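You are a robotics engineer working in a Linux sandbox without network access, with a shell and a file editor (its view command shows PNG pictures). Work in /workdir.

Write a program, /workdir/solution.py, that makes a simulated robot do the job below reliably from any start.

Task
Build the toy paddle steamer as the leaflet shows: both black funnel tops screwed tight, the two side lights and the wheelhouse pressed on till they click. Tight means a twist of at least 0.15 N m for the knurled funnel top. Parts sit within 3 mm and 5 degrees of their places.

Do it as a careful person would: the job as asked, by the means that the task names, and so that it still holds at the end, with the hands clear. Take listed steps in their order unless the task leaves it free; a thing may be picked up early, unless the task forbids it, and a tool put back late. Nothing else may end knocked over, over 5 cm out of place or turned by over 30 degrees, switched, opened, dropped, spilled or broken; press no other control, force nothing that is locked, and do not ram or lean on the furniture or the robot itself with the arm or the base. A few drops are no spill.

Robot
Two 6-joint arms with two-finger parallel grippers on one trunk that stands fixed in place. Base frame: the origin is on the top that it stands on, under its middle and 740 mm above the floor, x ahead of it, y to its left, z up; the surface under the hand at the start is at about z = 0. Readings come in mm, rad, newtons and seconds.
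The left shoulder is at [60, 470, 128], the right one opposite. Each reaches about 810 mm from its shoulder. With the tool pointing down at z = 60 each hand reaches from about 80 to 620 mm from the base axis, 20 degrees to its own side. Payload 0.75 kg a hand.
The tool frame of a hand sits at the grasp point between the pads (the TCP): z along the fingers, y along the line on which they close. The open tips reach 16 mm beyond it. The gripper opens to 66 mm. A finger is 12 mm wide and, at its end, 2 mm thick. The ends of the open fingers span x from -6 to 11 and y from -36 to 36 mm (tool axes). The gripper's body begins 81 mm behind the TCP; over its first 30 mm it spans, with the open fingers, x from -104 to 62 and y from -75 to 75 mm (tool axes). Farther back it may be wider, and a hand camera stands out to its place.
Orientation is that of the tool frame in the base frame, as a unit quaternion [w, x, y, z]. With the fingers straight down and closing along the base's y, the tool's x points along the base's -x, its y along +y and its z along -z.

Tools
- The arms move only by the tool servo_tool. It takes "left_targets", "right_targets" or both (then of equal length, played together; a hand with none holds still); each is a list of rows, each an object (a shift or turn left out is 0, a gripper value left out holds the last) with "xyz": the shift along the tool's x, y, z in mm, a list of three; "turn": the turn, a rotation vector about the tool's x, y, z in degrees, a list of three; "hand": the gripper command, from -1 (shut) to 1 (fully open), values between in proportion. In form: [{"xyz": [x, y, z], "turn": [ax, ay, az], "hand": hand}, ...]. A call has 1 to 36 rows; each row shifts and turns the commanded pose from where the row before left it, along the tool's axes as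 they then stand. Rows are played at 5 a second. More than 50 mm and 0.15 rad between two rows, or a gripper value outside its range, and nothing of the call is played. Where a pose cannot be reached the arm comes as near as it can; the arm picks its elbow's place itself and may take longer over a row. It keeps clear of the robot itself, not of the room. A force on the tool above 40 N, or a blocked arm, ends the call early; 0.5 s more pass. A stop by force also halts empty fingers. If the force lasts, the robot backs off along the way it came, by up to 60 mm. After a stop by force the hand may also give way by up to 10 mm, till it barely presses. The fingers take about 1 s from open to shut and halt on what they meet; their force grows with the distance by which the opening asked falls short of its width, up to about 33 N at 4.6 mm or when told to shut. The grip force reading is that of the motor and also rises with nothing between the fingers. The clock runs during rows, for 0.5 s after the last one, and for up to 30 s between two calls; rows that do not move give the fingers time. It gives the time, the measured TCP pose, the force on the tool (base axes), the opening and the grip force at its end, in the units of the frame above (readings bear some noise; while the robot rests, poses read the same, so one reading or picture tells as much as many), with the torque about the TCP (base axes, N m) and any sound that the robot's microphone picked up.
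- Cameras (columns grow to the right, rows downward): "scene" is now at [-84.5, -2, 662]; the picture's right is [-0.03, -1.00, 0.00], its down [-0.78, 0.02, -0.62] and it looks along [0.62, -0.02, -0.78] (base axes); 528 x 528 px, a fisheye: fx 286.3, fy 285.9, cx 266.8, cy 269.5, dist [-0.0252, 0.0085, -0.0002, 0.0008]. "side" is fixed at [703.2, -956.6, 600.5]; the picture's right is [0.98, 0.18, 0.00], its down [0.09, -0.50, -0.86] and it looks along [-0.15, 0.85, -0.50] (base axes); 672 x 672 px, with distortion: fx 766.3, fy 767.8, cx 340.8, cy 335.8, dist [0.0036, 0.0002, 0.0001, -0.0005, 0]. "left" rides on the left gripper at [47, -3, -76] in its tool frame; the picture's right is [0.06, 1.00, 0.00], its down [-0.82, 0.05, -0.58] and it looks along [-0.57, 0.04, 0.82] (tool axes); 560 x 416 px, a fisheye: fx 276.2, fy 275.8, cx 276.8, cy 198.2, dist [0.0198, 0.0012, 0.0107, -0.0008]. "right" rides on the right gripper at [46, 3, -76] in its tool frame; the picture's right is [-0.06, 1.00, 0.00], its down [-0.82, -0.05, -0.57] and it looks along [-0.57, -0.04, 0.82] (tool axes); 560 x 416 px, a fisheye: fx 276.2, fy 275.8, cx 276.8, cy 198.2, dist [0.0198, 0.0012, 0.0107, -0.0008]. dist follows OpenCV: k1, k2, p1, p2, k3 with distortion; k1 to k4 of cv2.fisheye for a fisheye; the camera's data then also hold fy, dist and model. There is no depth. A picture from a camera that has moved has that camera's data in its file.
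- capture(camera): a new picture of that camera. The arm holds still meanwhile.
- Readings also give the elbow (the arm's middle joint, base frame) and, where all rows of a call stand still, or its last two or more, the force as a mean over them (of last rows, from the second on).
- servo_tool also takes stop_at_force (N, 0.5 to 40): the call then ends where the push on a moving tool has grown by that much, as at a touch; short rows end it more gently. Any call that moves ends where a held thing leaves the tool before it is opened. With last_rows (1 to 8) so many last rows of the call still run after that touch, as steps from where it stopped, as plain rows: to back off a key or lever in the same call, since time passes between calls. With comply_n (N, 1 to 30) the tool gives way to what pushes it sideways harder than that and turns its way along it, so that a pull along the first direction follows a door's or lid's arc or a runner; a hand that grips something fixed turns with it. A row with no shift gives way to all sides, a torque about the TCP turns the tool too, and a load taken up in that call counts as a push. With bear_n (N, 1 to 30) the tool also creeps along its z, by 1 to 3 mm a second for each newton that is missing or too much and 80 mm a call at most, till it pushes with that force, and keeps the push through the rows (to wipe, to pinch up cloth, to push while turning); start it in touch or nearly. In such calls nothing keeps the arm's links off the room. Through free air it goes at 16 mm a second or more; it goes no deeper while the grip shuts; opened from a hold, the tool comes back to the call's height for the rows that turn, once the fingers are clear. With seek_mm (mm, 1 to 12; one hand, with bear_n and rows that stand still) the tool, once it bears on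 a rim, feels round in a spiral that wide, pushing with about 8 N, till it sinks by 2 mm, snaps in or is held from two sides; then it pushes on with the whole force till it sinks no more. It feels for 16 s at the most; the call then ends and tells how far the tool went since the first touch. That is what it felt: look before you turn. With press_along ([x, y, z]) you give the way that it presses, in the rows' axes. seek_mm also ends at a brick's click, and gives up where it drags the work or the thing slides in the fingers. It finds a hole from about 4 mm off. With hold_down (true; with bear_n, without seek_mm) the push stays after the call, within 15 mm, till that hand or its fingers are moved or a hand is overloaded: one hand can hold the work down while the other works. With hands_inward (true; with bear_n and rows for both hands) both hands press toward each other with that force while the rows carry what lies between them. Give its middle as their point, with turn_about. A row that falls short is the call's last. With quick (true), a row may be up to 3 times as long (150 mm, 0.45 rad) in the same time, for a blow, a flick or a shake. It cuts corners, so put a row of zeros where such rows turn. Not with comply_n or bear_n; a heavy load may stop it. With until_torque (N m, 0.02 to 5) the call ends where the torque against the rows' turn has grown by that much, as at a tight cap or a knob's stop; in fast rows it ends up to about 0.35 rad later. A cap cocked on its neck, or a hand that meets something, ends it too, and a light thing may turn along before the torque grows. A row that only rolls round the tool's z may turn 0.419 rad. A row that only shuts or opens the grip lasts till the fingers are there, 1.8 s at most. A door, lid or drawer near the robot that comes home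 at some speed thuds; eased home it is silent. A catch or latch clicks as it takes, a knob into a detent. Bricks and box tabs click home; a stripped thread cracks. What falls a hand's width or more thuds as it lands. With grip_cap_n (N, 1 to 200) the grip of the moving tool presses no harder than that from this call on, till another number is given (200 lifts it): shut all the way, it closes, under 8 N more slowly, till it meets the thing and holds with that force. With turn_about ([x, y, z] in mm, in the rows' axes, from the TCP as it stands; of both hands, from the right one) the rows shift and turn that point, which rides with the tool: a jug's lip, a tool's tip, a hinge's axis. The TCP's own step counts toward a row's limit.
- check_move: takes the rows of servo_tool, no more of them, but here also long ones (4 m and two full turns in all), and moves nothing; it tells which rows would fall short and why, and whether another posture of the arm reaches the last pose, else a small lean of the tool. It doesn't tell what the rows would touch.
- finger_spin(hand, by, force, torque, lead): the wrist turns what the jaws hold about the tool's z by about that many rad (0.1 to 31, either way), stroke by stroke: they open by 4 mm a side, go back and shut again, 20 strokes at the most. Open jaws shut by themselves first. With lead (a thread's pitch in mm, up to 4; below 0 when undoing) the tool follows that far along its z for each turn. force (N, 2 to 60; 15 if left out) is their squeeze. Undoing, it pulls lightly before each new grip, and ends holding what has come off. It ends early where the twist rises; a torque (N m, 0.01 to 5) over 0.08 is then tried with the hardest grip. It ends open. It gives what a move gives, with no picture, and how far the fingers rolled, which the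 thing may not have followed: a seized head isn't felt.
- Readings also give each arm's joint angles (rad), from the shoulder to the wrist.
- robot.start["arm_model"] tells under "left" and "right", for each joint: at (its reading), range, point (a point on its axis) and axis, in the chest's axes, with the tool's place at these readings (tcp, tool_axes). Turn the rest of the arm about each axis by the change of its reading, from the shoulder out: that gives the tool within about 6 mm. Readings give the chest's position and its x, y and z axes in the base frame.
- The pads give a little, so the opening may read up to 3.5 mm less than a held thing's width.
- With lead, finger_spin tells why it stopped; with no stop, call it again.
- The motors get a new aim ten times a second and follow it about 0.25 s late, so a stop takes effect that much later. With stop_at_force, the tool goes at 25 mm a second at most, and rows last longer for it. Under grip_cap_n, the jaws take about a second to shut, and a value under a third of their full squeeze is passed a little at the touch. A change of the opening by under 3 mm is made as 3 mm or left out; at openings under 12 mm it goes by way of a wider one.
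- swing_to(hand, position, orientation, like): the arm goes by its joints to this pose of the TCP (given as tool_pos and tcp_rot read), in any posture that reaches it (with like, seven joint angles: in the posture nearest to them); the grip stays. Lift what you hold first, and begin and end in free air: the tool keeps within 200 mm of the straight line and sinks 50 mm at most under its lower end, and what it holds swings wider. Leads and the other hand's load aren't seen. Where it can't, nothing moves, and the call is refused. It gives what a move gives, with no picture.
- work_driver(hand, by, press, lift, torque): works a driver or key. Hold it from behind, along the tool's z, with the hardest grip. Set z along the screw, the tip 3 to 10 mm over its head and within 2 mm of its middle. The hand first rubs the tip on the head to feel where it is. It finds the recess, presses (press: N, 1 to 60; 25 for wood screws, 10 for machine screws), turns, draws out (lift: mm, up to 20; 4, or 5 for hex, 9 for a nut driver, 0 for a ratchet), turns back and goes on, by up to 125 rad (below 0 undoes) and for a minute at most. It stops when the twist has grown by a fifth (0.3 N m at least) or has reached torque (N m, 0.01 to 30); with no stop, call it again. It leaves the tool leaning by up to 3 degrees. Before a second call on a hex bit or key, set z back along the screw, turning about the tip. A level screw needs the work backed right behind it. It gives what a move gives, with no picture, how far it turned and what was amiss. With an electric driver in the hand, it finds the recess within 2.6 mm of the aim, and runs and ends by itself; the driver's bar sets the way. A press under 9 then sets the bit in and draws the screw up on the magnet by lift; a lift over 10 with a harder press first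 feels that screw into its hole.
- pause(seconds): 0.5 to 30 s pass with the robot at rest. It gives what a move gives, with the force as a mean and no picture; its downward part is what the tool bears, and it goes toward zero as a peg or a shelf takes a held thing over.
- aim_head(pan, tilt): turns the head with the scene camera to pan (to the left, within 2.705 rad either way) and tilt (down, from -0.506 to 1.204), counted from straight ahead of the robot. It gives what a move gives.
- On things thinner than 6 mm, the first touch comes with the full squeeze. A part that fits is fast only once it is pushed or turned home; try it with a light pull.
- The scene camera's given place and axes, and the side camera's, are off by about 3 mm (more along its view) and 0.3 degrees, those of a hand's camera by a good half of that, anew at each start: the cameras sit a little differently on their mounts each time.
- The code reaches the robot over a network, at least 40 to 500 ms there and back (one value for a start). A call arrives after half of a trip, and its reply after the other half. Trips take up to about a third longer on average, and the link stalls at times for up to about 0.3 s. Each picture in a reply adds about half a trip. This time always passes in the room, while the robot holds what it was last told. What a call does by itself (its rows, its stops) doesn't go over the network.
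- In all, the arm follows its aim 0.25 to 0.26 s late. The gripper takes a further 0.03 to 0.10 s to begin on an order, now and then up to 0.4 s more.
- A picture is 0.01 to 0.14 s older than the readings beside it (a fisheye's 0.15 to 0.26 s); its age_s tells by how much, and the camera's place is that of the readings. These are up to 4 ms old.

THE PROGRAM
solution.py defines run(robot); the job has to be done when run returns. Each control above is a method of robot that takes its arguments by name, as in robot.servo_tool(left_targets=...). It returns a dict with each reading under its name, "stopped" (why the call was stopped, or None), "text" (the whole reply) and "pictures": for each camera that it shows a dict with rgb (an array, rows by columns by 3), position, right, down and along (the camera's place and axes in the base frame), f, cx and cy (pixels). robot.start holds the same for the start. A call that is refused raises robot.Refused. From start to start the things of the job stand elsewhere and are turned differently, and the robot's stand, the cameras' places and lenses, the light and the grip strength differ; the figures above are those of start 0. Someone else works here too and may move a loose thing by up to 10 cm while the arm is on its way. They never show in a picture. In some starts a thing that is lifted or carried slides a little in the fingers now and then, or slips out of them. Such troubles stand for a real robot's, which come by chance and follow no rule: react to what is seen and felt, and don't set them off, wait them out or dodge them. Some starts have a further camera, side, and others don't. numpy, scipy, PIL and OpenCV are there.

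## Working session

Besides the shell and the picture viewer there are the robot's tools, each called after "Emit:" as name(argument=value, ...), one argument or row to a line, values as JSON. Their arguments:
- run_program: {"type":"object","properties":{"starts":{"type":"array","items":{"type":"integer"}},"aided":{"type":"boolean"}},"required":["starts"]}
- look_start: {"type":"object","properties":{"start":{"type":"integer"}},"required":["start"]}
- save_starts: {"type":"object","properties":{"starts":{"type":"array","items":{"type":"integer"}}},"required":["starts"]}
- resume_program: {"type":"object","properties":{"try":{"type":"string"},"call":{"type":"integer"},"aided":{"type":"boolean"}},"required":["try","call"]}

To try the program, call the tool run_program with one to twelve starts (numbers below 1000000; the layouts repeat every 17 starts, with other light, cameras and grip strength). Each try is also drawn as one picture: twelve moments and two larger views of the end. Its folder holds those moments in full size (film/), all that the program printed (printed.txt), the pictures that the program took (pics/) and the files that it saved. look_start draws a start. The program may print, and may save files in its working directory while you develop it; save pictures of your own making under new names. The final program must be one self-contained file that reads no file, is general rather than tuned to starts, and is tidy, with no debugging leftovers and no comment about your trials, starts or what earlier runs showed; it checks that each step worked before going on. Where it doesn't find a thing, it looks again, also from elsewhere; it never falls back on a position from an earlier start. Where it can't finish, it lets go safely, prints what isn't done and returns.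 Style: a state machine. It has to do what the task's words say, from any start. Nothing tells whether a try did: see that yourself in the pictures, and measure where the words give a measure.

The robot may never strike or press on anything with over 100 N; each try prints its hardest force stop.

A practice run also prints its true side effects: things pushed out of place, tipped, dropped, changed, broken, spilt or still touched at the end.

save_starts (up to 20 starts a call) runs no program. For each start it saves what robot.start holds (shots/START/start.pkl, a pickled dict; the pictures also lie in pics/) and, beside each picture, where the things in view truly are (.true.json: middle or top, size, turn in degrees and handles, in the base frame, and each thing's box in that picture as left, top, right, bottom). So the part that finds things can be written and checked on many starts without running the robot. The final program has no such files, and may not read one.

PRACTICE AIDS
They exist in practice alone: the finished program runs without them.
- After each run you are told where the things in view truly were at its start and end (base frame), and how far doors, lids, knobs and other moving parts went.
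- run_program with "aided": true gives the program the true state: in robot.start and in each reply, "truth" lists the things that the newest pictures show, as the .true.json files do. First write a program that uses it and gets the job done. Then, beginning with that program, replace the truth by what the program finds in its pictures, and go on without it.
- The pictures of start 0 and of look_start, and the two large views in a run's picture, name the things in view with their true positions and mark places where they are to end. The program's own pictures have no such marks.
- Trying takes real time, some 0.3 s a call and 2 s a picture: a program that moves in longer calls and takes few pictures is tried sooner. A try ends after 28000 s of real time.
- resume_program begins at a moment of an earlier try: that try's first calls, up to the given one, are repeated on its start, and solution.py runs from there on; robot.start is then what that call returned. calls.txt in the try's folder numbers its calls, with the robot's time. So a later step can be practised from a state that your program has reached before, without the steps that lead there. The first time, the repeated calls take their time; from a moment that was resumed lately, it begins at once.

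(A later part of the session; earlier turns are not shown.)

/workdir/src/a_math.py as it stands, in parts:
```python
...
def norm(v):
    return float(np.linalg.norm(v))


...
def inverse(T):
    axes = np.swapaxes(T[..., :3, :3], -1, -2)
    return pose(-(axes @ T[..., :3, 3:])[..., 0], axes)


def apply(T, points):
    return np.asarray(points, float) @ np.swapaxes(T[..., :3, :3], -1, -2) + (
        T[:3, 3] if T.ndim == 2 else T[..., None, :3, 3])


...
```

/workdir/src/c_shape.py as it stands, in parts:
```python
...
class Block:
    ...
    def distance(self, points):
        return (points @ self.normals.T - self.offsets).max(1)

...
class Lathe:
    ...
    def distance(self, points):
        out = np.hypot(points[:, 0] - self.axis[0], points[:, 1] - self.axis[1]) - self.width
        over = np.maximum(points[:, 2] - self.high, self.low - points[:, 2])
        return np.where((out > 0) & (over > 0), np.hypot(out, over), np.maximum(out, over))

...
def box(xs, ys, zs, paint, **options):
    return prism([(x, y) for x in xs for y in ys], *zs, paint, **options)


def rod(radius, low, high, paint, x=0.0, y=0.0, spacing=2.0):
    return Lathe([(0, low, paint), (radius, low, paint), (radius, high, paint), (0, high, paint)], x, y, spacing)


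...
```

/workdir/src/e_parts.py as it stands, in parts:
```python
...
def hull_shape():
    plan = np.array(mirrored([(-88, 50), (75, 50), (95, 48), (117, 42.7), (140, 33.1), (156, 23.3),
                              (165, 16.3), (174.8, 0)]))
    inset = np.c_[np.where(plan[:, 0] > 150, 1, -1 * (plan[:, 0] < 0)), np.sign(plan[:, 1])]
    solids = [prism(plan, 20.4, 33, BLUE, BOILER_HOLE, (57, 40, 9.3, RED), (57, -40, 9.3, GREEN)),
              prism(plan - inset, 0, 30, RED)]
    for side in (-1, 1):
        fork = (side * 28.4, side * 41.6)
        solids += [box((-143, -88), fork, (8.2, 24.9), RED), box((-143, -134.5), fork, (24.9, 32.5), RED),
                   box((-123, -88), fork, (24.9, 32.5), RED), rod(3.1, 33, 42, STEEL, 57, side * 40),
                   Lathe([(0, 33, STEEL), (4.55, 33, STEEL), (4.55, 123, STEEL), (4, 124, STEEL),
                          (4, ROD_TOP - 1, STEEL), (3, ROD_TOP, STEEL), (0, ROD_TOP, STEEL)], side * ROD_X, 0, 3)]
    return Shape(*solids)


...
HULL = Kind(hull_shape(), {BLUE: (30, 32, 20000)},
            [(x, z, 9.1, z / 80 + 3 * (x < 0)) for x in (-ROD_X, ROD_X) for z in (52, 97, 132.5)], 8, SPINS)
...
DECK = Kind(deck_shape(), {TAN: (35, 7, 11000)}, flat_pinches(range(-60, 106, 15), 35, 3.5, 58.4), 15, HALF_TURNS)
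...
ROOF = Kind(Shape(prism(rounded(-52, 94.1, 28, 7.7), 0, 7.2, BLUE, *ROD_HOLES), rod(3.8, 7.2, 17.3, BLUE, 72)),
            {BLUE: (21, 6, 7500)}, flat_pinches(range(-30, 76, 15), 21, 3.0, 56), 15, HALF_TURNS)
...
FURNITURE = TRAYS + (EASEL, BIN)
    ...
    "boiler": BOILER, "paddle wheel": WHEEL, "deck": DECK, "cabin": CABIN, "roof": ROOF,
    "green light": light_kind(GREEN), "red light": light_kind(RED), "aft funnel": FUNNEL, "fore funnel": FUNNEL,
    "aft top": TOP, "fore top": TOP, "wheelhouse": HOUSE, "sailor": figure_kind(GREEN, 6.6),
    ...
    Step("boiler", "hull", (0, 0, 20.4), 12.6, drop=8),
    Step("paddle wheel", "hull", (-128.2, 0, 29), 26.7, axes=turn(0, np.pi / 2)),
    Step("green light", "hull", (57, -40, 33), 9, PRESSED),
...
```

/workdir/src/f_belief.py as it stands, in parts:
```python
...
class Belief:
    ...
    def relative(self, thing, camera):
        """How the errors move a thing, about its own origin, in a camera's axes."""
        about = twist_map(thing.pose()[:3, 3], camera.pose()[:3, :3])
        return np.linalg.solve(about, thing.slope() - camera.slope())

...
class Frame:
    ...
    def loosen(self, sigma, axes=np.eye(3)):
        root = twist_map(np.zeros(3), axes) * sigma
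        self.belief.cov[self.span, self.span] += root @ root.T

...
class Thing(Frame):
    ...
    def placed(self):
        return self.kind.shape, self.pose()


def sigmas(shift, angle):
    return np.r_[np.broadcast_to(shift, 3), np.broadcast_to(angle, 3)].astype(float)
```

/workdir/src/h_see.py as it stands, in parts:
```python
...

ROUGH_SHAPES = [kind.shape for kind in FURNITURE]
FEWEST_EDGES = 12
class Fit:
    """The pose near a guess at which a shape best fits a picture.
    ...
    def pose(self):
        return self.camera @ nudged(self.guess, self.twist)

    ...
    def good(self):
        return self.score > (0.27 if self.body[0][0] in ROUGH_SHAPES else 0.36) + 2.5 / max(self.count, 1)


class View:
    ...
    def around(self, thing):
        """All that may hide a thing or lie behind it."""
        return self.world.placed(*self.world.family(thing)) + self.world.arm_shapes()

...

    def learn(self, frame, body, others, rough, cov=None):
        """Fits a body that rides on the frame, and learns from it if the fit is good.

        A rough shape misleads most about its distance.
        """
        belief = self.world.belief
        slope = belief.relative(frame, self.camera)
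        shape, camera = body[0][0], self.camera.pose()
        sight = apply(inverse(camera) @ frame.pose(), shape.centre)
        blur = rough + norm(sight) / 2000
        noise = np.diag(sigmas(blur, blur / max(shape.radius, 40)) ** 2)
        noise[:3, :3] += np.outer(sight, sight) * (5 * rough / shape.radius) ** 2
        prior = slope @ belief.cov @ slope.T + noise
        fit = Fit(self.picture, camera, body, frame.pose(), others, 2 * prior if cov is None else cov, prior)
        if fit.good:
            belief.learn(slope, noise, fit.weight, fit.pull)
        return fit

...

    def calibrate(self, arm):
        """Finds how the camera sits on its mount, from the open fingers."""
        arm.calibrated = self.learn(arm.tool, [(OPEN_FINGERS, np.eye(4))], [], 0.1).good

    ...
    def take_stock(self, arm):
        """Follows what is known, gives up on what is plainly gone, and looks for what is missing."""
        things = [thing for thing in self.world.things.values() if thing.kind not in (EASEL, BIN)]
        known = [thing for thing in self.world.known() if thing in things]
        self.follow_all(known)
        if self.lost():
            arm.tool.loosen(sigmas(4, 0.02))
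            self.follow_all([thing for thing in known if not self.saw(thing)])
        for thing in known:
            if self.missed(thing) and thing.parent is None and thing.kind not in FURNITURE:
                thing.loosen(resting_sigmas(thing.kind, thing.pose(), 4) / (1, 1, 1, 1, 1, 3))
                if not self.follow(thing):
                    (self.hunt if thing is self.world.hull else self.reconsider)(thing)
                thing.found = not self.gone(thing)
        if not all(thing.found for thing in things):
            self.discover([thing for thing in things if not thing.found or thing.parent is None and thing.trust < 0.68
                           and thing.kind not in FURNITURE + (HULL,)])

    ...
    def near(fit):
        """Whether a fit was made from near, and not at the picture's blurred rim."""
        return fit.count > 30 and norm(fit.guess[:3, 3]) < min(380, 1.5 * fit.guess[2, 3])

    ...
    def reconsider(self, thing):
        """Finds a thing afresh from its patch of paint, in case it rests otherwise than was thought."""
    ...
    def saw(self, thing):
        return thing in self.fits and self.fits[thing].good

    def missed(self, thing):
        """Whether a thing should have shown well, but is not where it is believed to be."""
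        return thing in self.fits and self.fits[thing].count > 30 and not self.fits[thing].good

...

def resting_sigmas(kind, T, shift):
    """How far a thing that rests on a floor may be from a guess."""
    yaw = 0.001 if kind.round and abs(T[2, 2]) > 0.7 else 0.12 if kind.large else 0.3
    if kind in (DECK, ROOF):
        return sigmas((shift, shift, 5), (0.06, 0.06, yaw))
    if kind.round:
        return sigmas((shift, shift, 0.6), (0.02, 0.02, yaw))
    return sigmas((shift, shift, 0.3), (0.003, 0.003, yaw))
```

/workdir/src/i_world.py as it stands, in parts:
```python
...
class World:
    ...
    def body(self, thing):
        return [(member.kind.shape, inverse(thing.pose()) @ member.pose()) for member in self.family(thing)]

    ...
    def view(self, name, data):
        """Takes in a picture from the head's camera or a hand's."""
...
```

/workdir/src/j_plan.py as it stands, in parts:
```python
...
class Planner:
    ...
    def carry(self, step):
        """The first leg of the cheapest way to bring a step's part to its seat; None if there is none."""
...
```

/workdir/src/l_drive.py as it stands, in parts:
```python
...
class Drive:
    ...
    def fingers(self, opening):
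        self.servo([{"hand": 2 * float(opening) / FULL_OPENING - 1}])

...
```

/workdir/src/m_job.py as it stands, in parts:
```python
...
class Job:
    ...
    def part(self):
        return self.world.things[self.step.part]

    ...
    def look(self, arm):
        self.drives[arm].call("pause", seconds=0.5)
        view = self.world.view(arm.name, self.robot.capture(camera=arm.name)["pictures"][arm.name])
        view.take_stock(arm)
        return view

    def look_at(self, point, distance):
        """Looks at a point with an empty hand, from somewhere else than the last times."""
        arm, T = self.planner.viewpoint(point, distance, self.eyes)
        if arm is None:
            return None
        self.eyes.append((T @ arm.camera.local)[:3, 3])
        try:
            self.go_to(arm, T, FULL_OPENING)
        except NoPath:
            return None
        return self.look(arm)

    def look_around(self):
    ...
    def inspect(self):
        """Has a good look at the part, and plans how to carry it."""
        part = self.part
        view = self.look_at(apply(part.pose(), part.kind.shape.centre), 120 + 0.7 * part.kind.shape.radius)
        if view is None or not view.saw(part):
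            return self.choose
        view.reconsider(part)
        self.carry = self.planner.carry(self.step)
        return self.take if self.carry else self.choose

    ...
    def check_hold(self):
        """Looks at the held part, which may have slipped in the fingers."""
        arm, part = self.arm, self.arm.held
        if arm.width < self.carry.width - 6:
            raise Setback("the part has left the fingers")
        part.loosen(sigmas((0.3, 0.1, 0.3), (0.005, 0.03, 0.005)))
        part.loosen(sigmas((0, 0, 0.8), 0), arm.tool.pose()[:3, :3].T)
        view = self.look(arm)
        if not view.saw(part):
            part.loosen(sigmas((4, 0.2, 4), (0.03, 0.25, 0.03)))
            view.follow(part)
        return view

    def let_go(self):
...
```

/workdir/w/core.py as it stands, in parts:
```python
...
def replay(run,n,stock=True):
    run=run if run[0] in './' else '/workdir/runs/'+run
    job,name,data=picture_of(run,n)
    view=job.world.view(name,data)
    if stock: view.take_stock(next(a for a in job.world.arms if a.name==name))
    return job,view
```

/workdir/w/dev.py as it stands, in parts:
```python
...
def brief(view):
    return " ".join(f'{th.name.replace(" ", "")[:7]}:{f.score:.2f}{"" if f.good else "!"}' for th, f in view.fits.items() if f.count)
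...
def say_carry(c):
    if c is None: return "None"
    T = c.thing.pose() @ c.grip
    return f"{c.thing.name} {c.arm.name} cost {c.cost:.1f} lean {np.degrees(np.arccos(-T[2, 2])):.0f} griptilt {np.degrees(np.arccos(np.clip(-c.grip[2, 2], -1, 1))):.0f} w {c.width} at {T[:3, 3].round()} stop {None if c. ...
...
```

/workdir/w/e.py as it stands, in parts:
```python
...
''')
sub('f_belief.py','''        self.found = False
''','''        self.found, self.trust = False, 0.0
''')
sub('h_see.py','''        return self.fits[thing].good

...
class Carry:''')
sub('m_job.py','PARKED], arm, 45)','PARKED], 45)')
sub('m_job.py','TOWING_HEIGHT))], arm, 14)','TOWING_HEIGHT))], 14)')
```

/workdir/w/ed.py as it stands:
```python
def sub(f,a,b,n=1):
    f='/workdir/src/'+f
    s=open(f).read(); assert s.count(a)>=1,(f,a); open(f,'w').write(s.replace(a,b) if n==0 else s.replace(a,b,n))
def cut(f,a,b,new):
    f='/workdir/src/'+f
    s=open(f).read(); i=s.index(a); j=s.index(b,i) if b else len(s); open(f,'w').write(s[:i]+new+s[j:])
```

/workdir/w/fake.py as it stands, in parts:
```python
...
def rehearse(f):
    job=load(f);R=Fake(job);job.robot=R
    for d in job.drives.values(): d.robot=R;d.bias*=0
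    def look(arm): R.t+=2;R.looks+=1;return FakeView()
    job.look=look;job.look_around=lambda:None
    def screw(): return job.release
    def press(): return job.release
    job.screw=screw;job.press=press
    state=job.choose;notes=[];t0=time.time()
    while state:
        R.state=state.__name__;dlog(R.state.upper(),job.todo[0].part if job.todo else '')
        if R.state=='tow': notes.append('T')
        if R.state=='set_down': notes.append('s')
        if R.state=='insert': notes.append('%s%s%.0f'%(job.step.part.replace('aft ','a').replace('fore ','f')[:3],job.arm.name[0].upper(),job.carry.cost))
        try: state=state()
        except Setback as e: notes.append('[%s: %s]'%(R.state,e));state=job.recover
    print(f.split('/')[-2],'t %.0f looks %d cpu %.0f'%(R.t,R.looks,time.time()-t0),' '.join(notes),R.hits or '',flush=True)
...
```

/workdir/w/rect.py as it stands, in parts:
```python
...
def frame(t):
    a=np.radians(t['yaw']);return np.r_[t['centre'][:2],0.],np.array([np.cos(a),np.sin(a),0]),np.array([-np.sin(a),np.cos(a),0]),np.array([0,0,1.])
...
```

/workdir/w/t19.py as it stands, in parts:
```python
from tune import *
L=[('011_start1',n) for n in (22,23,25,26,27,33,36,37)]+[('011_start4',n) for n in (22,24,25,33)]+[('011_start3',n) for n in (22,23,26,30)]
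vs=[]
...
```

```bash
cd /workdir/w; export OPENBLAS_NUM_THREADS=1; python - <<'E'
from ed import *
cut('e_parts.py','        fork = (side * 28.4','rod(3.1, 33, 42','''        fork = (side * 28.4, side * 41.3)
        solids += [box((-144, -88), fork, (6.5, 24.5), RED), box((-144, -134.5), fork, (24.5, 37), RED),
                   box((-123, -88), fork, (24.5, 32.5), RED), ''')
sub('e_parts.py','(-128.2, 0, 29), 26.7,','(-128.2, 0, 29), 30,')
cut('h_see.py','    def learn(self, frame','    def calibrate','''    def learn(self, frame, body, others, rough, cov=None, jolt=None):
        """Fits a body that rides on the frame, and learns from it if the fit is good.

        A rough shape misleads most about its distance. A poor fit is tried again as if after a jolt.
        """
        belief = self.world.belief
        slope = belief.relative(frame, self.camera)
        shape, camera = body[0][0], self.camera.pose()
        sight = apply(inverse(camera) @ frame.pose(), shape.centre)
        blur = rough + norm(sight) / 2000
        noise = np.diag(sigmas(blur, blur / max(shape.radius, 40)) ** 2)
        noise[:3, :3] += np.outer(sight, sight) * (5 * rough / shape.radius) ** 2
        prior = slope @ belief.cov @ slope.T + noise
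        fit = Fit(self.picture, camera, body, frame.pose(), others, 2 * prior if cov is None else cov, prior)
        if jolt is not None and fit.score < 0.55 and fit.count > 30:
            root = slope[:, frame.span] * jolt
            prior = prior + root @ root.T
            jolted = Fit(self.picture, camera, body, frame.pose(), others, 2 * prior, prior)
            if jolted.good and jolted.score > fit.score + 0.07 and jolted.count > 0.6 * fit.count:
                frame.loosen(jolt)
                fit = jolted
        if fit.good:
            belief.learn(slope, noise, fit.weight, fit.pull)
        return fit

    def follow(self, thing, cov=None):
        jolt = None if thing.kind in FURNITURE else thing.jolt()
        fit = self.learn(thing, self.world.body(thing), self.around(thing), thing.kind.rough, cov, jolt)
        self.fits[thing] = fit
        if self.near(fit):
            thing.trust += 0.5 * (fit.score - thing.trust)
        return fit.good

''')
sub('h_see.py','''                thing.loosen(resting_sigmas(thing.kind, thing.pose(), 4) / (1, 1, 1, 1, 1, 3))
                if not self.follow(thing):
                    (self.hunt if thing is self.world.hull else self.reconsider)(thing)
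''','''                (self.hunt if thing is self.world.hull else self.reconsider)(thing)
''')
sub('h_see.py','''(0.27 if self.body[0][0] in ROUGH_SHAPES else 0.36)''','''(0.27 if self.body[0][0] in HARD_TO_FIT else 0.36)''')
sub('h_see.py','ROUGH_SHAPES = [kind.shape for kind in FURNITURE]','HARD_TO_FIT = [kind.shape for kind in FURNITURE + (HULL,)]')
cut('h_see.py','\n\ndef resting_sigmas',None,'')
sub('f_belief.py','''        return self.kind.shape, self.pose()

''','''        return self.kind.shape, self.pose()

    def jolt(self):
        """How far a knock may shift it: on its floor, on the boat, or between the fingers."""
        if self.parent is None:
            return resting_sigmas(self.kind, self.local, 4) / (1, 1, 1, 1, 1, 3)
        return sigmas(2, 0.05) if isinstance(self.parent, Thing) else sigmas((3, 0.2, 3), (0.03, 0.2, 0.03))

''')
open('/workdir/src/f_belief.py','a').write('''

def resting_sigmas(kind, T, shift):
    """How far a thing that rests on a floor may be from a guess."""
    yaw = 0.001 if kind.round and abs(T[2, 2]) > 0.7 else 0.12 if kind.large else 0.3
    if kind in (DECK, ROOF):
        return sigmas((shift, shift, 5), (0.06, 0.06, yaw))
    if kind.round:
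        return sigmas((shift, shift, 0.6), (0.02, 0.02, yaw))
    return sigmas((shift, shift, 0.3), (0.003, 0.003, yaw))
''')
sub('m_job.py','''        view = self.look(arm)
        if not view.saw(part):
            part.loosen(sigmas((4, 0.2, 4), (0.03, 0.25, 0.03)))
            view.follow(part)
        return view
''','''        return self.look(arm)
''')
E
python - <<'E'
from core import *
for run,ns in (('011_start1',(23,27,7,8,9)),('011_start4',(25,47,49)),('011_start5',(53,54)),('011_start3',(9,10))):
    for n in ns:
        t=time.time();job,view=replay(run,n);print(run,n,'%.1fs'%(time.time()-t),brief(view))
        if run[-1]=='5': print('    ',job.world.things['green light'].pose()[:3,2:].T)
        if run[-1]=='3': print('    ',job.world.things['mast'].pose()[:3,3])
        if n in(47,49): print('    ',apply(job.part.local,(0,0,10)))
E
```

```text
011_start1 23 0.2s hull:0.36 paddlew:0.69 deck:0.68 boiler:0.79 bigtray:0.40
011_start1 27 0.3s hull:0.37 paddlew:0.54 deck:0.49 boiler:0.37! bigtray:0.55
011_start1 7 1.3s hull:0.53 wheelho:0.57 afttop:0.95 sailor:0.56 captain:0.61 liferin:0.65 greenli:0.68 smalltr:0.57
011_start1 8 1.9s hull:0.52 deck:0.45 wheelho:0.70 foretop:0.36! liferin:0.69 sailor:0.49 paddlew:0.19! afttop:0.93 cabin:0.59 roof:0.46! greenli:0.56 boiler:0.48! smalltr:0.39 bigtray:0.39 mast:0.62 aftfunn:0.51
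011_start1 9 1.4s hull:0.62 paddlew:0.35! wheelho:0.66 foretop:0.04! sailor:0.49 captain:0.65 liferin:0.71 smalltr:0.38
011_start4 25 0.2s hull:0.38 paddlew:0.45 boiler:0.43! cabin:0.89 bigtray:0.61
011_start4 47 0.3s hull:0.47 greenli:0.69 deck:0.50 roof:0.53 cabin:0.61 bigtray:0.49
     [ 3.36  0.01 12.57]
011_start4 49 0.2s hull:0.44 greenli:0.68 deck:0.56 roof:0.59 cabin:0.61 bigtray:0.52
     [ 1.66  0.12 15.71]
011_start5 53 0.1s wheelho:0.57 captain:0.70 greenli:0.53 smalltr:0.49
     [[ -0.87   0.49   0.  ]
 [660.09  93.27   7.76]]
011_start5 54 0.1s foretop:0.95 sailor:0.68 wheelho:0.71 captain:0.57 liferin:0.53 greenli:0.05! afttop:0.95 smalltr:0.34
     [[ -0.88   0.48   0.  ]
 [660.16  93.51   7.74]]
011_start3 9 1.2s hull:0.73 afttop:0.95 wheelho:0.73 foretop:0.84 sailor:0.63 captain:0.70 smalltr:0.62 mast:0.72
     [461.99 356.8    3.96]
011_start3 10 1.9s hull:0.72 foretop:0.90 wheelho:0.72 afttop:0.96 captain:0.77 smalltr:0.61 aftfunn:0.68
     [449.9  353.51  23.9 ]
```

```bash
cd /workdir/w; export OPENBLAS_NUM_THREADS=1; python - <<'E'
from ed import *
sub('h_see.py','self.fits[thing].count > 30 and not','self.fits[thing].count > 22 and not')
sub('h_see.py','return fit.count > 30 and norm','return fit.count > 22 and norm')
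sub('m_job.py','''        if view is None or not view.saw(part):
            return self.choose
        view.reconsider(part)
''','''        if view and part.found:
            view.reconsider(part)
        if not (view and view.saw(part)):
            part.found = part.found and self.tries % 3 != 0
            return self.choose
''')
E
python - <<'E'
from core import *
for n in (53,54,55):
    job,view=replay('011_start5',n);th=job.world.things['green light'];print(n,view.fits[th].count,th.found,view.reconsider(th),view.fits[th].score,th.pose()[:3,2:].T)
print(job.planner.carry(job.step).cost, say_carry(job.planner.carry(job.step)))
E
sed -i 's/job=load(f);R=Fake(job);job.robot=R/job=load(f);R=Fake(job);job.robot=R;job.planner=Planner(job.world);job.setbacks=0/' fake.py
(python fake.py 011_start2 011_start4 > f1.txt 2>&1 & python fake.py 011_start3 010_start3 > f2.txt 2>&1; wait; cat f1.txt f2.txt)
```

```text
53 22.0 True False 0.5338166724233557 [[ -0.87   0.49   0.  ]
 [660.09  93.27   7.76]]
54 17.0 True True 0.5669316568460321 [[ -0.     0.01   1.  ]
 [648.68 101.24   3.85]]
55 22.0 True False 0.6820732744109788 [[ -0.23   0.97  -0.  ]
 [651.94  83.45   7.92]]
Not done: fore top, wheelhouse, sailor, captain, life ring, mast
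011_start2 t 627 looks 75 cpu 77 T boiR1 padR1 s greL9 s s redL1 decR2 cabR4 rooR1 afuL5 ffuL2 T atoL1 
Not done: red light, deck, cabin, roof, aft funnel, fore funnel, aft top, fore top, wheelhouse, sailor, captain, life ring, mast
011_start4 t 242 looks 31 cpu 58 T boiR1 padR2 s greL10 
011_start3 t 703 looks 88 cpu 39 T boiR1 padR2 s greL9 redL1 decR3 cabR1 rooR1 T afuL0 ffuL1 T atoL1 ftoL1 wheL1 saiL2 capL1 lifL2 masL1 {('life ring', 'insert', 'deck'): np.float64(-0.8)}
010_start3 t 749 looks 93 cpu 41 T boiR1 padR2 s s greL2 redL1 decR3 cabR1 rooR1 T afuL0 ffuL1 T atoL1 ftoL1 wheL1 saiL2 capL1 lifL2 masL1 Traceback (most recent call last):
  File "<stdin>", line 4, in <module>
  File "dev.py", line 68, in new
    out = old(self, *a, **k)
  File "j_plan.py", line 134, in carry
  File "j_plan.py", line 99, in grip_costs
  File "j_plan.py", line 91, in rate_visits
  File "j_plan.py", line 86, in rate
AttributeError: 'Planner' object has no attribute 'restless'
```

```bash
cd /workdir/w; export OPENBLAS_NUM_THREADS=1; python fake.py 011_start4 -v 2>&1 | grep "course\|towing\|plan\|CHOOSE" | sed -n 7,22p | cut -c1-200;  python fake.py 011_start2 -v 2>&1 | grep "course \[\|course (\|towing\|plan" | cut -c1-200 | head -24
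```

```text
CHOOSE paddle wheel
  course None cost now 5.9 0.5s
  plan paddle wheel right cost 1.6 lean 9 griptilt 100 w 46.0 at [ 636. -274.   31.] stop None 0.3s
CHOOSE green light
  course None cost now 6.0 0.5s
  plan green light left cost 19.4 lean 15 griptilt 90 w 22.8 at [608. 269.  23.] stop (array([470., 480.,   8.]), array([ 0.7, -0.7,  0. ])) 3.0s
CHOOSE green light
  course None cost now 6.0 0.4s
  plan green light left cost 9.7 lean 50 griptilt 40 w 16.0 at [483. 467.  19.] stop None 2.6s
CHOOSE red light
  course None cost now 5.5 0.4s
  plan None 2.5s
CHOOSE red light
  course None cost now 5.5 0.4s
  plan None 2.5s
CHOOSE red light
  course (20, [array([499., -86.,  -8.]), array([ 379., -122.,  100.])]) cost now 68.4 0.5s
  towing hull right cost 3.8 lean 20 griptilt 20 w 9.1 at [471. -82. 141.] stop None (20, [array([499., -86.,  -8.]), array([ 379., -122.,  100.])])
  plan boiler right cost 0.6 lean 1 griptilt 0 w 28.0 at [ 548. -382.   48.] stop None 0.7s
  plan paddle wheel right cost 1.1 lean 10 griptilt 80 w 46.0 at [ 642. -378.   31.] stop None 0.3s
  plan green light left cost 15.2 lean 10 griptilt 100 w 16.0 at [531. 121.  24.] stop (array([350., 200.,   8.]), array([0., 1., 0.])) 3.0s
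  plan green light left cost 9.2 lean 50 griptilt 40 w 16.0 at [350. 218.  19.] stop None 3.0s
  plan red light left cost 15.7 lean 20 griptilt 70 w 16.0 at [568. 124.  25.] stop (array([350., 200.,   8.]), array([-1.,  0.,  0.])) 3.0s
  plan red light left cost 9.5 lean 40 griptilt 50 w 16.0 at [329. 200.  16.] stop (array([350., 200.,   0.]), array([0., 0., 1.])) 3.1s
  plan red light left cost 1.0 lean 10 griptilt 10 w 16.0 at [350. 200.  23.] stop None 0.3s
  plan deck right cost 2.4 lean 11 griptilt 10 w 58.4 at [ 451. -506.   29.] stop None 0.7s
  plan cabin right cost 4.0 lean 20 griptilt 20 w 46.4 at [ 652. -538.   37.] stop None 0.1s
  plan roof right cost 1.0 lean 0 griptilt 0 w 56.0 at [ 554. -508.   30.] stop None 0.4s
  plan aft funnel left cost 4.7 lean 40 griptilt 40 w 23.6 at [439. 183.  40.] stop None 3.1s
  plan fore funnel left cost 2.1 lean 29 griptilt 30 w 23.6 at [357.  86.  37.] stop None 0.3s
  course (20, [array([ 378., -122.,  100.]), array([354.,  94., 118.])]) cost now 21.5 0.4s
  towing hull left cost 2.8 lean 30 griptilt 30 w 9.1 at [373. -93. 141.] stop None (20, [array([ 378., -122.,  100.]), array([354.,  94., 118.])])
  plan aft top left cost 0.9 lean 1 griptilt 0 w 28.5 at [468. 116.  23.] stop None 0.3s
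  plan None 2.5s
  plan None 2.5s
  plan None 2.5s
  plan None 2.6s
  plan None 2.6s
  plan None 2.5s
  plan None 2.6s
```

```bash
cd /workdir; wc -l src/*.py; cat src/a_math.py src/b_colour.py src/c_shape.py
```

```text
   117 src/a_math.py
   122 src/b_colour.py
   208 src/c_shape.py
    86 src/d_edges.py
   180 src/e_parts.py
   102 src/f_belief.py
   163 src/g_arm.py
   331 src/h_see.py
    82 src/i_world.py
   211 src/j_plan.py
   127 src/k_harbour.py
   158 src/l_drive.py
   391 src/m_job.py
  2278 total
from contextlib import suppress

import cv2
import numpy as np
from scipy.sparse import coo_matrix
from scipy.sparse.csgraph import dijkstra
from scipy.spatial import ConvexHull
from scipy.spatial.transform import Rotation


# ---------------------------------------------------------------------------
# Rigid motions (mm and rad; a pose is a 4 x 4 matrix, a twist is shift + turn)
# ---------------------------------------------------------------------------

rad = np.radians
UP = np.array([0.0, 0.0, 1.0])


def unit(v):
    return v / np.maximum(np.linalg.norm(v, axis=-1, keepdims=True), 1e-12)


def norm(v):
    return float(np.linalg.norm(v))


def wrap(angle):
    return (angle + np.pi) % (2 * np.pi) - np.pi


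def heading(v):
    return np.arctan2(v[..., 1], v[..., 0])


def between(a, b):
    """The angle between unit vectors."""
    return np.arccos(np.clip((a * b).sum(-1), -1, 1))


def rot(vector):
    return Rotation.from_rotvec(np.reshape(vector, (-1, 3))).as_matrix().reshape(np.shape(vector) + (3,))


def rotvec(matrix):
    return Rotation.from_matrix(matrix).as_rotvec()


def pose(place=(0, 0, 0), axes=None):
    place = np.asarray(place, float)
    T = np.zeros(place.shape[:-1] + (4, 4))
    T[..., :3, :3] = np.eye(3) if axes is None else axes
    T[..., :3, 3] = place
    T[..., 3, 3] = 1
    return T


def turn(axis, angle):
    """The pose (or poses) turned about axis 0, 1 or 2."""
    T = pose(np.zeros(np.shape(angle) + (3,)))
    i, j = (axis + 1) % 3, (axis + 2) % 3
    T[..., i, i] = T[..., j, j] = np.cos(angle)
    T[..., j, i], T[..., i, j] = np.sin(angle), -np.sin(angle)
    return T


def inverse(T):
    axes = np.swapaxes(T[..., :3, :3], -1, -2)
    return pose(-(axes @ T[..., :3, 3:])[..., 0], axes)


def apply(T, points):
    return np.asarray(points, float) @ np.swapaxes(T[..., :3, :3], -1, -2) + (
        T[:3, 3] if T.ndim == 2 else T[..., None, :3, 3])


def raised(T, height):
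    return pose(np.multiply.outer(height, UP)) @ T


def backed(T, distance):
    """A tool pose drawn back along its fingers."""
    return T @ pose(np.multiply.outer(distance, -UP))


def nudged(T, twist):
    """T shifted, and turned about its own origin, in its parent's axes."""
    return pose(T[:3, 3] + twist[..., :3], rot(twist[..., 3:]) @ T[:3, :3])


def difference(A, B):
    """The twist that nudges B into A."""
    return np.r_[A[:3, 3] - B[:3, 3], rotvec(A[:3, :3] @ B[:3, :3].T)]


def twist_map(origin, axes=np.eye(3)):
    """Takes a twist about origin, given in axes, to one about the base origin."""
    M = np.zeros((6, 6))
    M[:3, :3] = M[3:, 3:] = axes
    M[:3, 3:] = np.cross(origin, axes.T).T
    return M


def aligned(T, axis, direction):
    """T turned the short way until one of its axes has the direction."""
    swing = unit(np.cross(T[:3, axis], direction)) * between(T[:3, axis], direction)
    return nudged(T, np.r_[0, 0, 0, swing])


def spread(length, spacing):
    """Evenly spaced fractions of a length."""
    count = max(1, int(length / spacing + 0.37))
    return (np.arange(count) + 0.5) / count


def grid(*values):
    """All combinations of the values, as one flat array for each."""
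    return [v.ravel() for v in np.meshgrid(*values, indexing="ij")]


# ---------------------------------------------------------------------------
# Colours and pictures
# ---------------------------------------------------------------------------

(ANY, HOLE, UNSEEN, WOOD, TEAL, BLUE, RED, YELLOW, TAN, GREEN, ORANGE,
 WHITE, GREY, PALE, STEEL, BLACK, SKIN) = range(17)

# For each paint: hue and its leeway (degrees), saturation range, brightness range.
PAINTS = {
    WOOD: (28, 5, 0.30, 0.70, 0.15, 0.85),
    TEAL: (189, 7, 0.20, 0.70, 0.08, 1.00),
    BLUE: (220, 7, 0.30, 1.00, 0.09, 1.00),
    RED: (1, 6, 0.45, 1.00, 0.12, 1.00),
    YELLOW: (44, 8, 0.58, 1.00, 0.15, 1.00),
    TAN: (40, 4, 0.33, 0.62, 0.45, 1.00),
    GREEN: (130, 16, 0.33, 1.00, 0.09, 1.00),
    ORANGE: (24, 5, 0.70, 1.00, 0.50, 1.00),
    WHITE: (0, 180, 0.00, 0.18, 0.35, 1.00),
    GREY: (0, 180, 0.00, 0.28, 0.10, 0.60),
    PALE: (0, 180, 0.00, 0.25, 0.15, 1.00),
    STEEL: (0, 180, 0.00, 0.35, 0.08, 1.00),
    BLACK: (0, 180, 0.00, 1.00, 0.00, 0.24),
    SKIN: (26, 8, 0.25, 0.60, 0.22, 1.00),
}
USUAL_COLOURS = {WOOD: (0.562, 0.41, 0.275), TEAL: (0.414, 0.60, 0.63)}
TABLE_DEPTH, TABLE_HALF_WIDTH = 700, 780


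def on_table(points, margin=0.0):
    x, y = points[..., 0], points[..., 1]
    return (x > margin) & (x < TABLE_DEPTH - margin) & (np.abs(y) < TABLE_HALF_WIDTH - margin)


def camera_pose(data):
    u, _, vt = np.linalg.svd(np.array([data["right"], data["down"], data["along"]], float).T)
    return pose(data["position"], u @ vt)


def paint_matches(rgb, paints, shade=1.0):
    """How well each pixel fits each of the paints, from 0 to 1; shade lets them be darker."""
    hue, saturation, value = cv2.split(cv2.cvtColor(rgb, cv2.COLOR_RGB2HSV))
    grain = 0.012 / (value + 0.01)
    hue_blur, saturation_blur = 2 + 60 * grain / (saturation + 0.05), 0.06 + grain
    match = np.zeros((SKIN + 1,) + hue.shape, np.float32)
    for paint in paints:
        middle, leeway, pale, vivid, dark, bright = PAINTS[paint]
        off = (np.maximum(180 - np.abs(np.abs(hue - middle) - 180) - leeway, 0) / hue_blur) ** 2
        off += (np.maximum(np.maximum(pale - saturation, saturation - vivid), 0) / saturation_blur) ** 2
        off += (np.maximum(shade * dark - value, 0) / (0.2 * shade * dark + 0.001)) ** 2
        if bright < 1:
            off += (np.maximum(value - bright, 0) / 0.07) ** 2
        match[paint] = np.exp(-0.5 * np.minimum(off, 30))
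    return match


class Picture:
    """One picture, with its lens and with how well each pixel matches each paint."""

    def __init__(self, data):
        self.raw = cv2.GaussianBlur(data["rgb"].astype(np.float32) / 255, (0, 0), 0.6)
        self.height, self.width = self.raw.shape[:2]
        self.focal = np.array([data["f"], data.get("fy", data["f"])])
        self.centre = np.array([data["cx"], data["cy"]])
        self.dist = np.array(data["dist"], float)
        self.read_pose = camera_pose(data)
        self.rgb = self.match = None

    def cast(self, camera, gain):
        """The gain that gives table and trays their usual colours, and its weight; wood's glare misleads."""
        u, v = grid(np.arange(4, self.width, 6), np.arange(4, self.height, 6))
        rays = self.rays(np.c_[u, v]) @ camera[:3, :3].T
        floor = camera[:3, 3] - rays * (camera[2, 3] / np.minimum(rays[:, 2:], -1e-6))
        samples = self.raw[v, u][on_table(floor, 20) & (self.raw[v, u].max(1) < 0.98)]
        weight = 0.001
        for _ in range(3 if len(samples) else 0):
            match = paint_matches(samples[None] * np.float32(gain), USUAL_COLOURS)[:, 0]
            wood, teal = (np.log(usual / (samples[match[paint] > 0.2] + 0.005)) for paint, usual in USUAL_COLOURS.items())
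            teal = teal[teal[:, 1] < np.log(gain[1]) + 0.6]
            both = np.vstack([wood, teal])
            if len(both) > 150:
                tint, weight = (teal, 1) if len(teal) > 80 else (both, 0.1)
                gain = np.exp(np.median(tint - tint[:, 1:2], 0) + np.median(both[:, 1]))
        return gain, weight

    def balance(self, gain):
        self.rgb = self.raw * np.float32(gain)
        self.match = paint_matches(self.rgb, PAINTS, 0.55)

    def bend(self, angle):
        square = angle * angle
        k = self.dist
        return angle * (1 + square * (k[0] + square * (k[1] + square * (k[2] + square * k[3]))))

    def project(self, points):
        """Pixels of points given in the camera's frame."""
        radius = np.maximum(np.hypot(points[..., 0], points[..., 1]), 1e-9)
        scale = self.bend(np.minimum(np.arctan2(radius, points[..., 2]), 1.6)) / radius
        return points[..., :2] * scale[..., None] * self.focal + self.centre

    def rays(self, pixels):
        """Unit rays through pixels, in the camera's frame."""
        flat = (np.asarray(pixels, float) - self.centre) / self.focal
        bent = np.maximum(np.linalg.norm(flat, axis=-1, keepdims=True), 1e-9)
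        angles = np.linspace(0, 1.6, 400)
        angle = np.interp(bent, self.bend(angles), angles)
        return np.concatenate([flat / bent * np.sin(angle), np.cos(angle)], -1)

    def inside(self, pixels, margin=4):
        u, v = pixels[..., 0], pixels[..., 1]
        return ((u > margin) & (v > margin) & (u < self.width - 1 - margin) & (v < self.height - 1 - margin)
                & (np.linalg.norm((pixels - self.centre) / self.focal, axis=-1) < 1.05))

    def matches(self, paint, pixels):
        u = np.clip(np.rint(pixels[..., 0]).astype(int), 0, self.width - 1)
        v = np.clip(np.rint(pixels[..., 1]).astype(int), 0, self.height - 1)
        return self.match[paint, v, u]

    def colours(self, pixels):
        pixels = pixels.astype(np.float32)
        return cv2.remap(self.rgb, pixels[..., 0], pixels[..., 1], cv2.INTER_CUBIC, borderMode=cv2.BORDER_REPLICATE)


# ---------------------------------------------------------------------------
# Solids: what a ray meets, which edges a camera can see, how near a point is
# ---------------------------------------------------------------------------

def circle(x, y, z, radius, spacing=2.0):
    """Points, tangents and outward directions round a level circle."""
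    count = int(np.clip(2 * np.pi * radius / spacing, 12, 48))
    a = np.arange(count) * 2 * np.pi / count
    out = np.c_[np.cos(a), np.sin(a), np.zeros(count)]
    return out * radius + [x, y, z], np.cross(UP, out), out


def edge_rows(points, tangent, face_a, face_b, crease):
    """One row for each edge point; a crease also shows with both faces in view."""
    columns = [np.broadcast_to(v, points.shape) for v in (points, tangent, face_a, face_b)]
    return np.hstack(columns + [np.full((len(points), 1), float(crease))])


def facing_edges(rows, eye):
    sight = eye - rows[:, :3]
    a = (sight * rows[:, 6:9]).sum(1) > 0
    b = (sight * rows[:, 9:12]).sum(1) > 0
    return (a != b) | (a & b & (rows[:, 12] > 0))


class Block:
    """A convex solid; spots (x, y, radius, paint) are holes or marks on its top."""

    def __init__(self, corners, paint, spots=(), spacing=4.0, margin=0.0):
        self.corners = corners = np.array(corners, float)
        self.paint, self.spots = paint, spots
        skin = ConvexHull(corners)
        planes = np.unique(skin.equations.round(6) + 0.0, axis=0)
        self.normals, self.offsets = planes[:, :3], margin - planes[:, 3]
        self.centre = (corners.min(0) + corners.max(0)) / 2
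        self.radius = np.linalg.norm(corners - self.centre, axis=1).max() + 2 * margin
        rows = []
        for facet, others in enumerate(skin.neighbors):
            for k, other in enumerate(others):
                a, b = skin.equations[[facet, other], :3]
                if other > facet and a @ b < 0.99999:
                    start, end = corners[np.delete(skin.simplices[facet], k)]
                    points = start + np.outer(spread(norm(end - start), spacing), end - start)
                    rows.append(edge_rows(points, unit(end - start), a, b, max(a[2], b[2]) > 0.99))
        for x, y, radius, _ in spots:
            rows.append(edge_rows(*circle(x, y, corners[:, 2].max(), radius)[:2], UP, UP, True))
        self.rows = np.vstack(rows)

    def edges(self, eye):
        return self.rows[:, :6], facing_edges(self.rows, eye)

    def distance(self, points):
        return (points @ self.normals.T - self.offsets).max(1)

    def meet(self, eye, rays):
        slope = rays @ self.normals.T
        depth = (self.offsets - self.normals @ eye) / np.where(slope == 0, 1e-12, slope)
        entering = np.where(slope < 0, depth, -np.inf)
        near, rise = entering.max(1), self.normals[entering.argmax(1), 2]
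        far = np.where(slope >= 0, depth, np.inf).min(1)
        paint = np.full(len(rays), self.paint)
        where = eye[:2] + near[:, None] * rays[:, :2]
        for x, y, radius, spot in self.spots:
            paint[(np.hypot(where[:, 0] - x, where[:, 1] - y) < radius) & (rise > 0.99)] = spot
        return np.where((near < far) & (near > 0), near, np.inf), paint, rise


class Lathe:
    """An upright solid of revolution; its profile lists (radius, z, paint) from below."""

    def __init__(self, profile, x=0.0, y=0.0, spacing=2.0):
        self.axis = np.array([x, y, 0.0])
        table = np.array(profile, float)
        self.start, self.end = table[:-1, :2], table[1:, :2]
        self.paints = table[1:, 2].astype(int)
        self.run = unit(self.end - self.start)
        self.length = np.linalg.norm(self.end - self.start, axis=1)
        self.normal = np.c_[self.run[:, 1], -self.run[:, 0]]
        self.low, self.high = table[:, 1].min(), table[:, 1].max()
        self.width = table[:, 0].max()
        self.centre = np.array([x, y, (self.low + self.high) / 2])
        self.radius = np.hypot(self.width, (self.high - self.low) / 2)
        rows = []
        for i in range(1, len(self.start)):
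            points, tangents, out = circle(x, y, self.start[i, 1], self.start[i, 0], spacing)
            a, b = (out * n[0] + UP * n[1] for n in self.normal[i - 1:i + 1])
            sharp = self.normal[i - 1] @ self.normal[i] < 0.3
            rows.append(edge_rows(points, tangents, a, b, sharp or self.paints[i - 1] != self.paints[i]))
        self.rows = np.vstack(rows)
        walls = [(i, s) for i in np.flatnonzero(self.normal[:, 0] > 0.2) for s in spread(self.length[i], spacing)]
        self.wall = np.array([i for i, _ in walls])
        self.wall_points = np.array([self.start[i] + s * (self.end[i] - self.start[i]) for i, s in walls])

    def edges(self, eye):
        local = eye - self.axis
        (r, z), (a, b) = self.wall_points.T, self.normal[self.wall].T
        cosine = (a * r - b * (local[2] - z)) / (a * max(norm(local[:2]), 1e-6))
        found, seen = [self.rows[:, :6]], [facing_edges(self.rows, eye)]
        for side in (-1, 1):
            angle = heading(local) + side * np.arccos(np.clip(cosine, -1, 1))
            out = np.c_[np.cos(angle), np.sin(angle), np.zeros(len(r))]
            run = self.run[self.wall]
            found.append(np.hstack([self.axis + out * r[:, None] + np.outer(z, UP),
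                                    out * run[:, :1] + UP * run[:, 1:]]))
            seen.append(np.abs(cosine) < 0.95)
        return np.vstack(found), np.concatenate(seen)

    def distance(self, points):
        out = np.hypot(points[:, 0] - self.axis[0], points[:, 1] - self.axis[1]) - self.width
        over = np.maximum(points[:, 2] - self.high, self.low - points[:, 2])
        return np.where((out > 0) & (over > 0), np.hypot(out, over), np.maximum(out, over))

    def meet(self, eye, rays):
        o = eye - self.axis
        a, b = self.normal.T
        level = (self.normal * self.start).sum(1) - b * o[2]
        dz = rays[:, 2:]
        qa = a * a * (rays[:, :2] ** 2).sum(1, keepdims=True) - (b * dz) ** 2
        qb = a * a * (rays[:, :2] @ o[:2])[:, None] + level * b * dz
        square = qb * qb - qa * (a * a * (o[:2] @ o[:2]) - level ** 2)
        root = np.sqrt(np.where(np.abs(a) < 1e-6, 0, np.where(square < 0, np.nan, square)))
        qa = np.where(qa == 0, 1e-12, qa)
        depth = np.stack([(-qb - root) / qa, (-qb + root) / qa])
        dr = np.hypot(o[0] + depth * rays[:, :1], o[1] + depth * rays[:, 1:2]) - self.start[:, 0]
        dh = o[2] + depth * dz - self.start[:, 1]
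        along = dr * self.run[:, 0] + dh * self.run[:, 1]
        good = (along >= 0) & (along <= self.length) & (np.abs(dr * a + dh * b) < 0.01) & (depth > 0)
        depth = np.where(good, depth, np.inf).min(0)
        face = depth.argmin(1)
        return depth.min(1), self.paints[face], b[face]


class Shape:
    """Solids that move together, with a ball that holds them all."""

    def __init__(self, *solids):
        self.solids = solids
        self.points = np.vstack([solid.rows[:, :3] for solid in solids])
        self.low, self.high = self.points.min(0), self.points.max(0)
        self.centre = (self.low + self.high) / 2
        self.radius = np.linalg.norm(self.points - self.centre, axis=1).max() + 4


def prism(outline, low, high, paint, *spots, **options):
    return Block([(x, y, z) for x, y in outline for z in (low, high)], paint, spots, **options)


def box(xs, ys, zs, paint, **options):
    return prism([(x, y) for x in xs for y in ys], *zs, paint, **options)


def rod(radius, low, high, paint, x=0.0, y=0.0, spacing=2.0):
    return Lathe([(0, low, paint), (radius, low, paint), (radius, high, paint), (0, high, paint)], x, y, spacing)


def mirrored(half):
    return [(x, side * y) for x, y in half for side in (-1, 1)]


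def rounded(back, front, width, radius):
    arc = [(radius * (1 - np.cos(a)), width - radius * (1 - np.sin(a))) for a in np.linspace(0, np.pi / 2, 4)]
    return mirrored([(back + x, y) for x, y in arc] + [(front - x, y) for x, y in arc])


class Hits:
    """What each ray from the eye meets first: the table or one of the (shape, pose) pairs."""

    def __init__(self, placed, eye, rays):
        depth = -eye[2] / np.minimum(rays[:, 2], -1e-9)
        table = on_table(eye + depth[:, None] * rays)
        self.depth = np.where(table, depth, np.inf)
        self.paint = np.where(table, WOOD, ANY)
        self.rise = table * 1.0
        self.body = np.full(len(rays), -1)
        self.solid = np.full(len(rays), -1)
        for index, (shape, T) in enumerate(placed):
            local_eye, local_rays = (eye - T[:3, 3]) @ T[:3, :3], rays @ T[:3, :3]
            for number, solid in enumerate(shape.solids if self.near(shape, local_eye, local_rays).size else ()):
                near = self.near(solid, local_eye, local_rays)
                if near.size:
                    depth, paint, rise = solid.meet(local_eye, local_rays[near])
                    first = depth < self.depth[near]
                    hit = near[first]
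                    self.depth[hit], self.paint[hit], self.rise[hit] = depth[first], paint[first], rise[first] * T[2, 2]
                    self.body[hit], self.solid[hit] = index, number

    @staticmethod
    def near(ball, eye, rays):
        offset = ball.centre - eye
        return np.flatnonzero(offset @ offset - np.maximum(rays @ offset, 0) ** 2 < ball.radius ** 2 + 1)


def gaps(placed, centres, radii, most=30.0):
    """How far each ball is from the nearest of the (shape, pose) pairs, up to a most."""
    points = centres.reshape(-1, 3)
    radii = np.broadcast_to(radii, centres.shape[:-1]).ravel()
    gap = np.full(len(points), most)
    for shape, T in placed:
        offset = points - apply(T, shape.centre)
        near = np.flatnonzero(np.einsum("ij,ij->i", offset, offset) < (shape.radius + radii + most) ** 2)
        local = (points[near] - T[:3, 3]) @ T[:3, :3]
        close = np.maximum(shape.low - local, local - shape.high).max(1) < radii[near] + most
        near, local = near[close], local[close]
        for solid in shape.solids if near.size else ():
            gap[near] = np.minimum(gap[near], solid.distance(local) - radii[near])
    return gap.reshape(centres.shape[:-1])
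```

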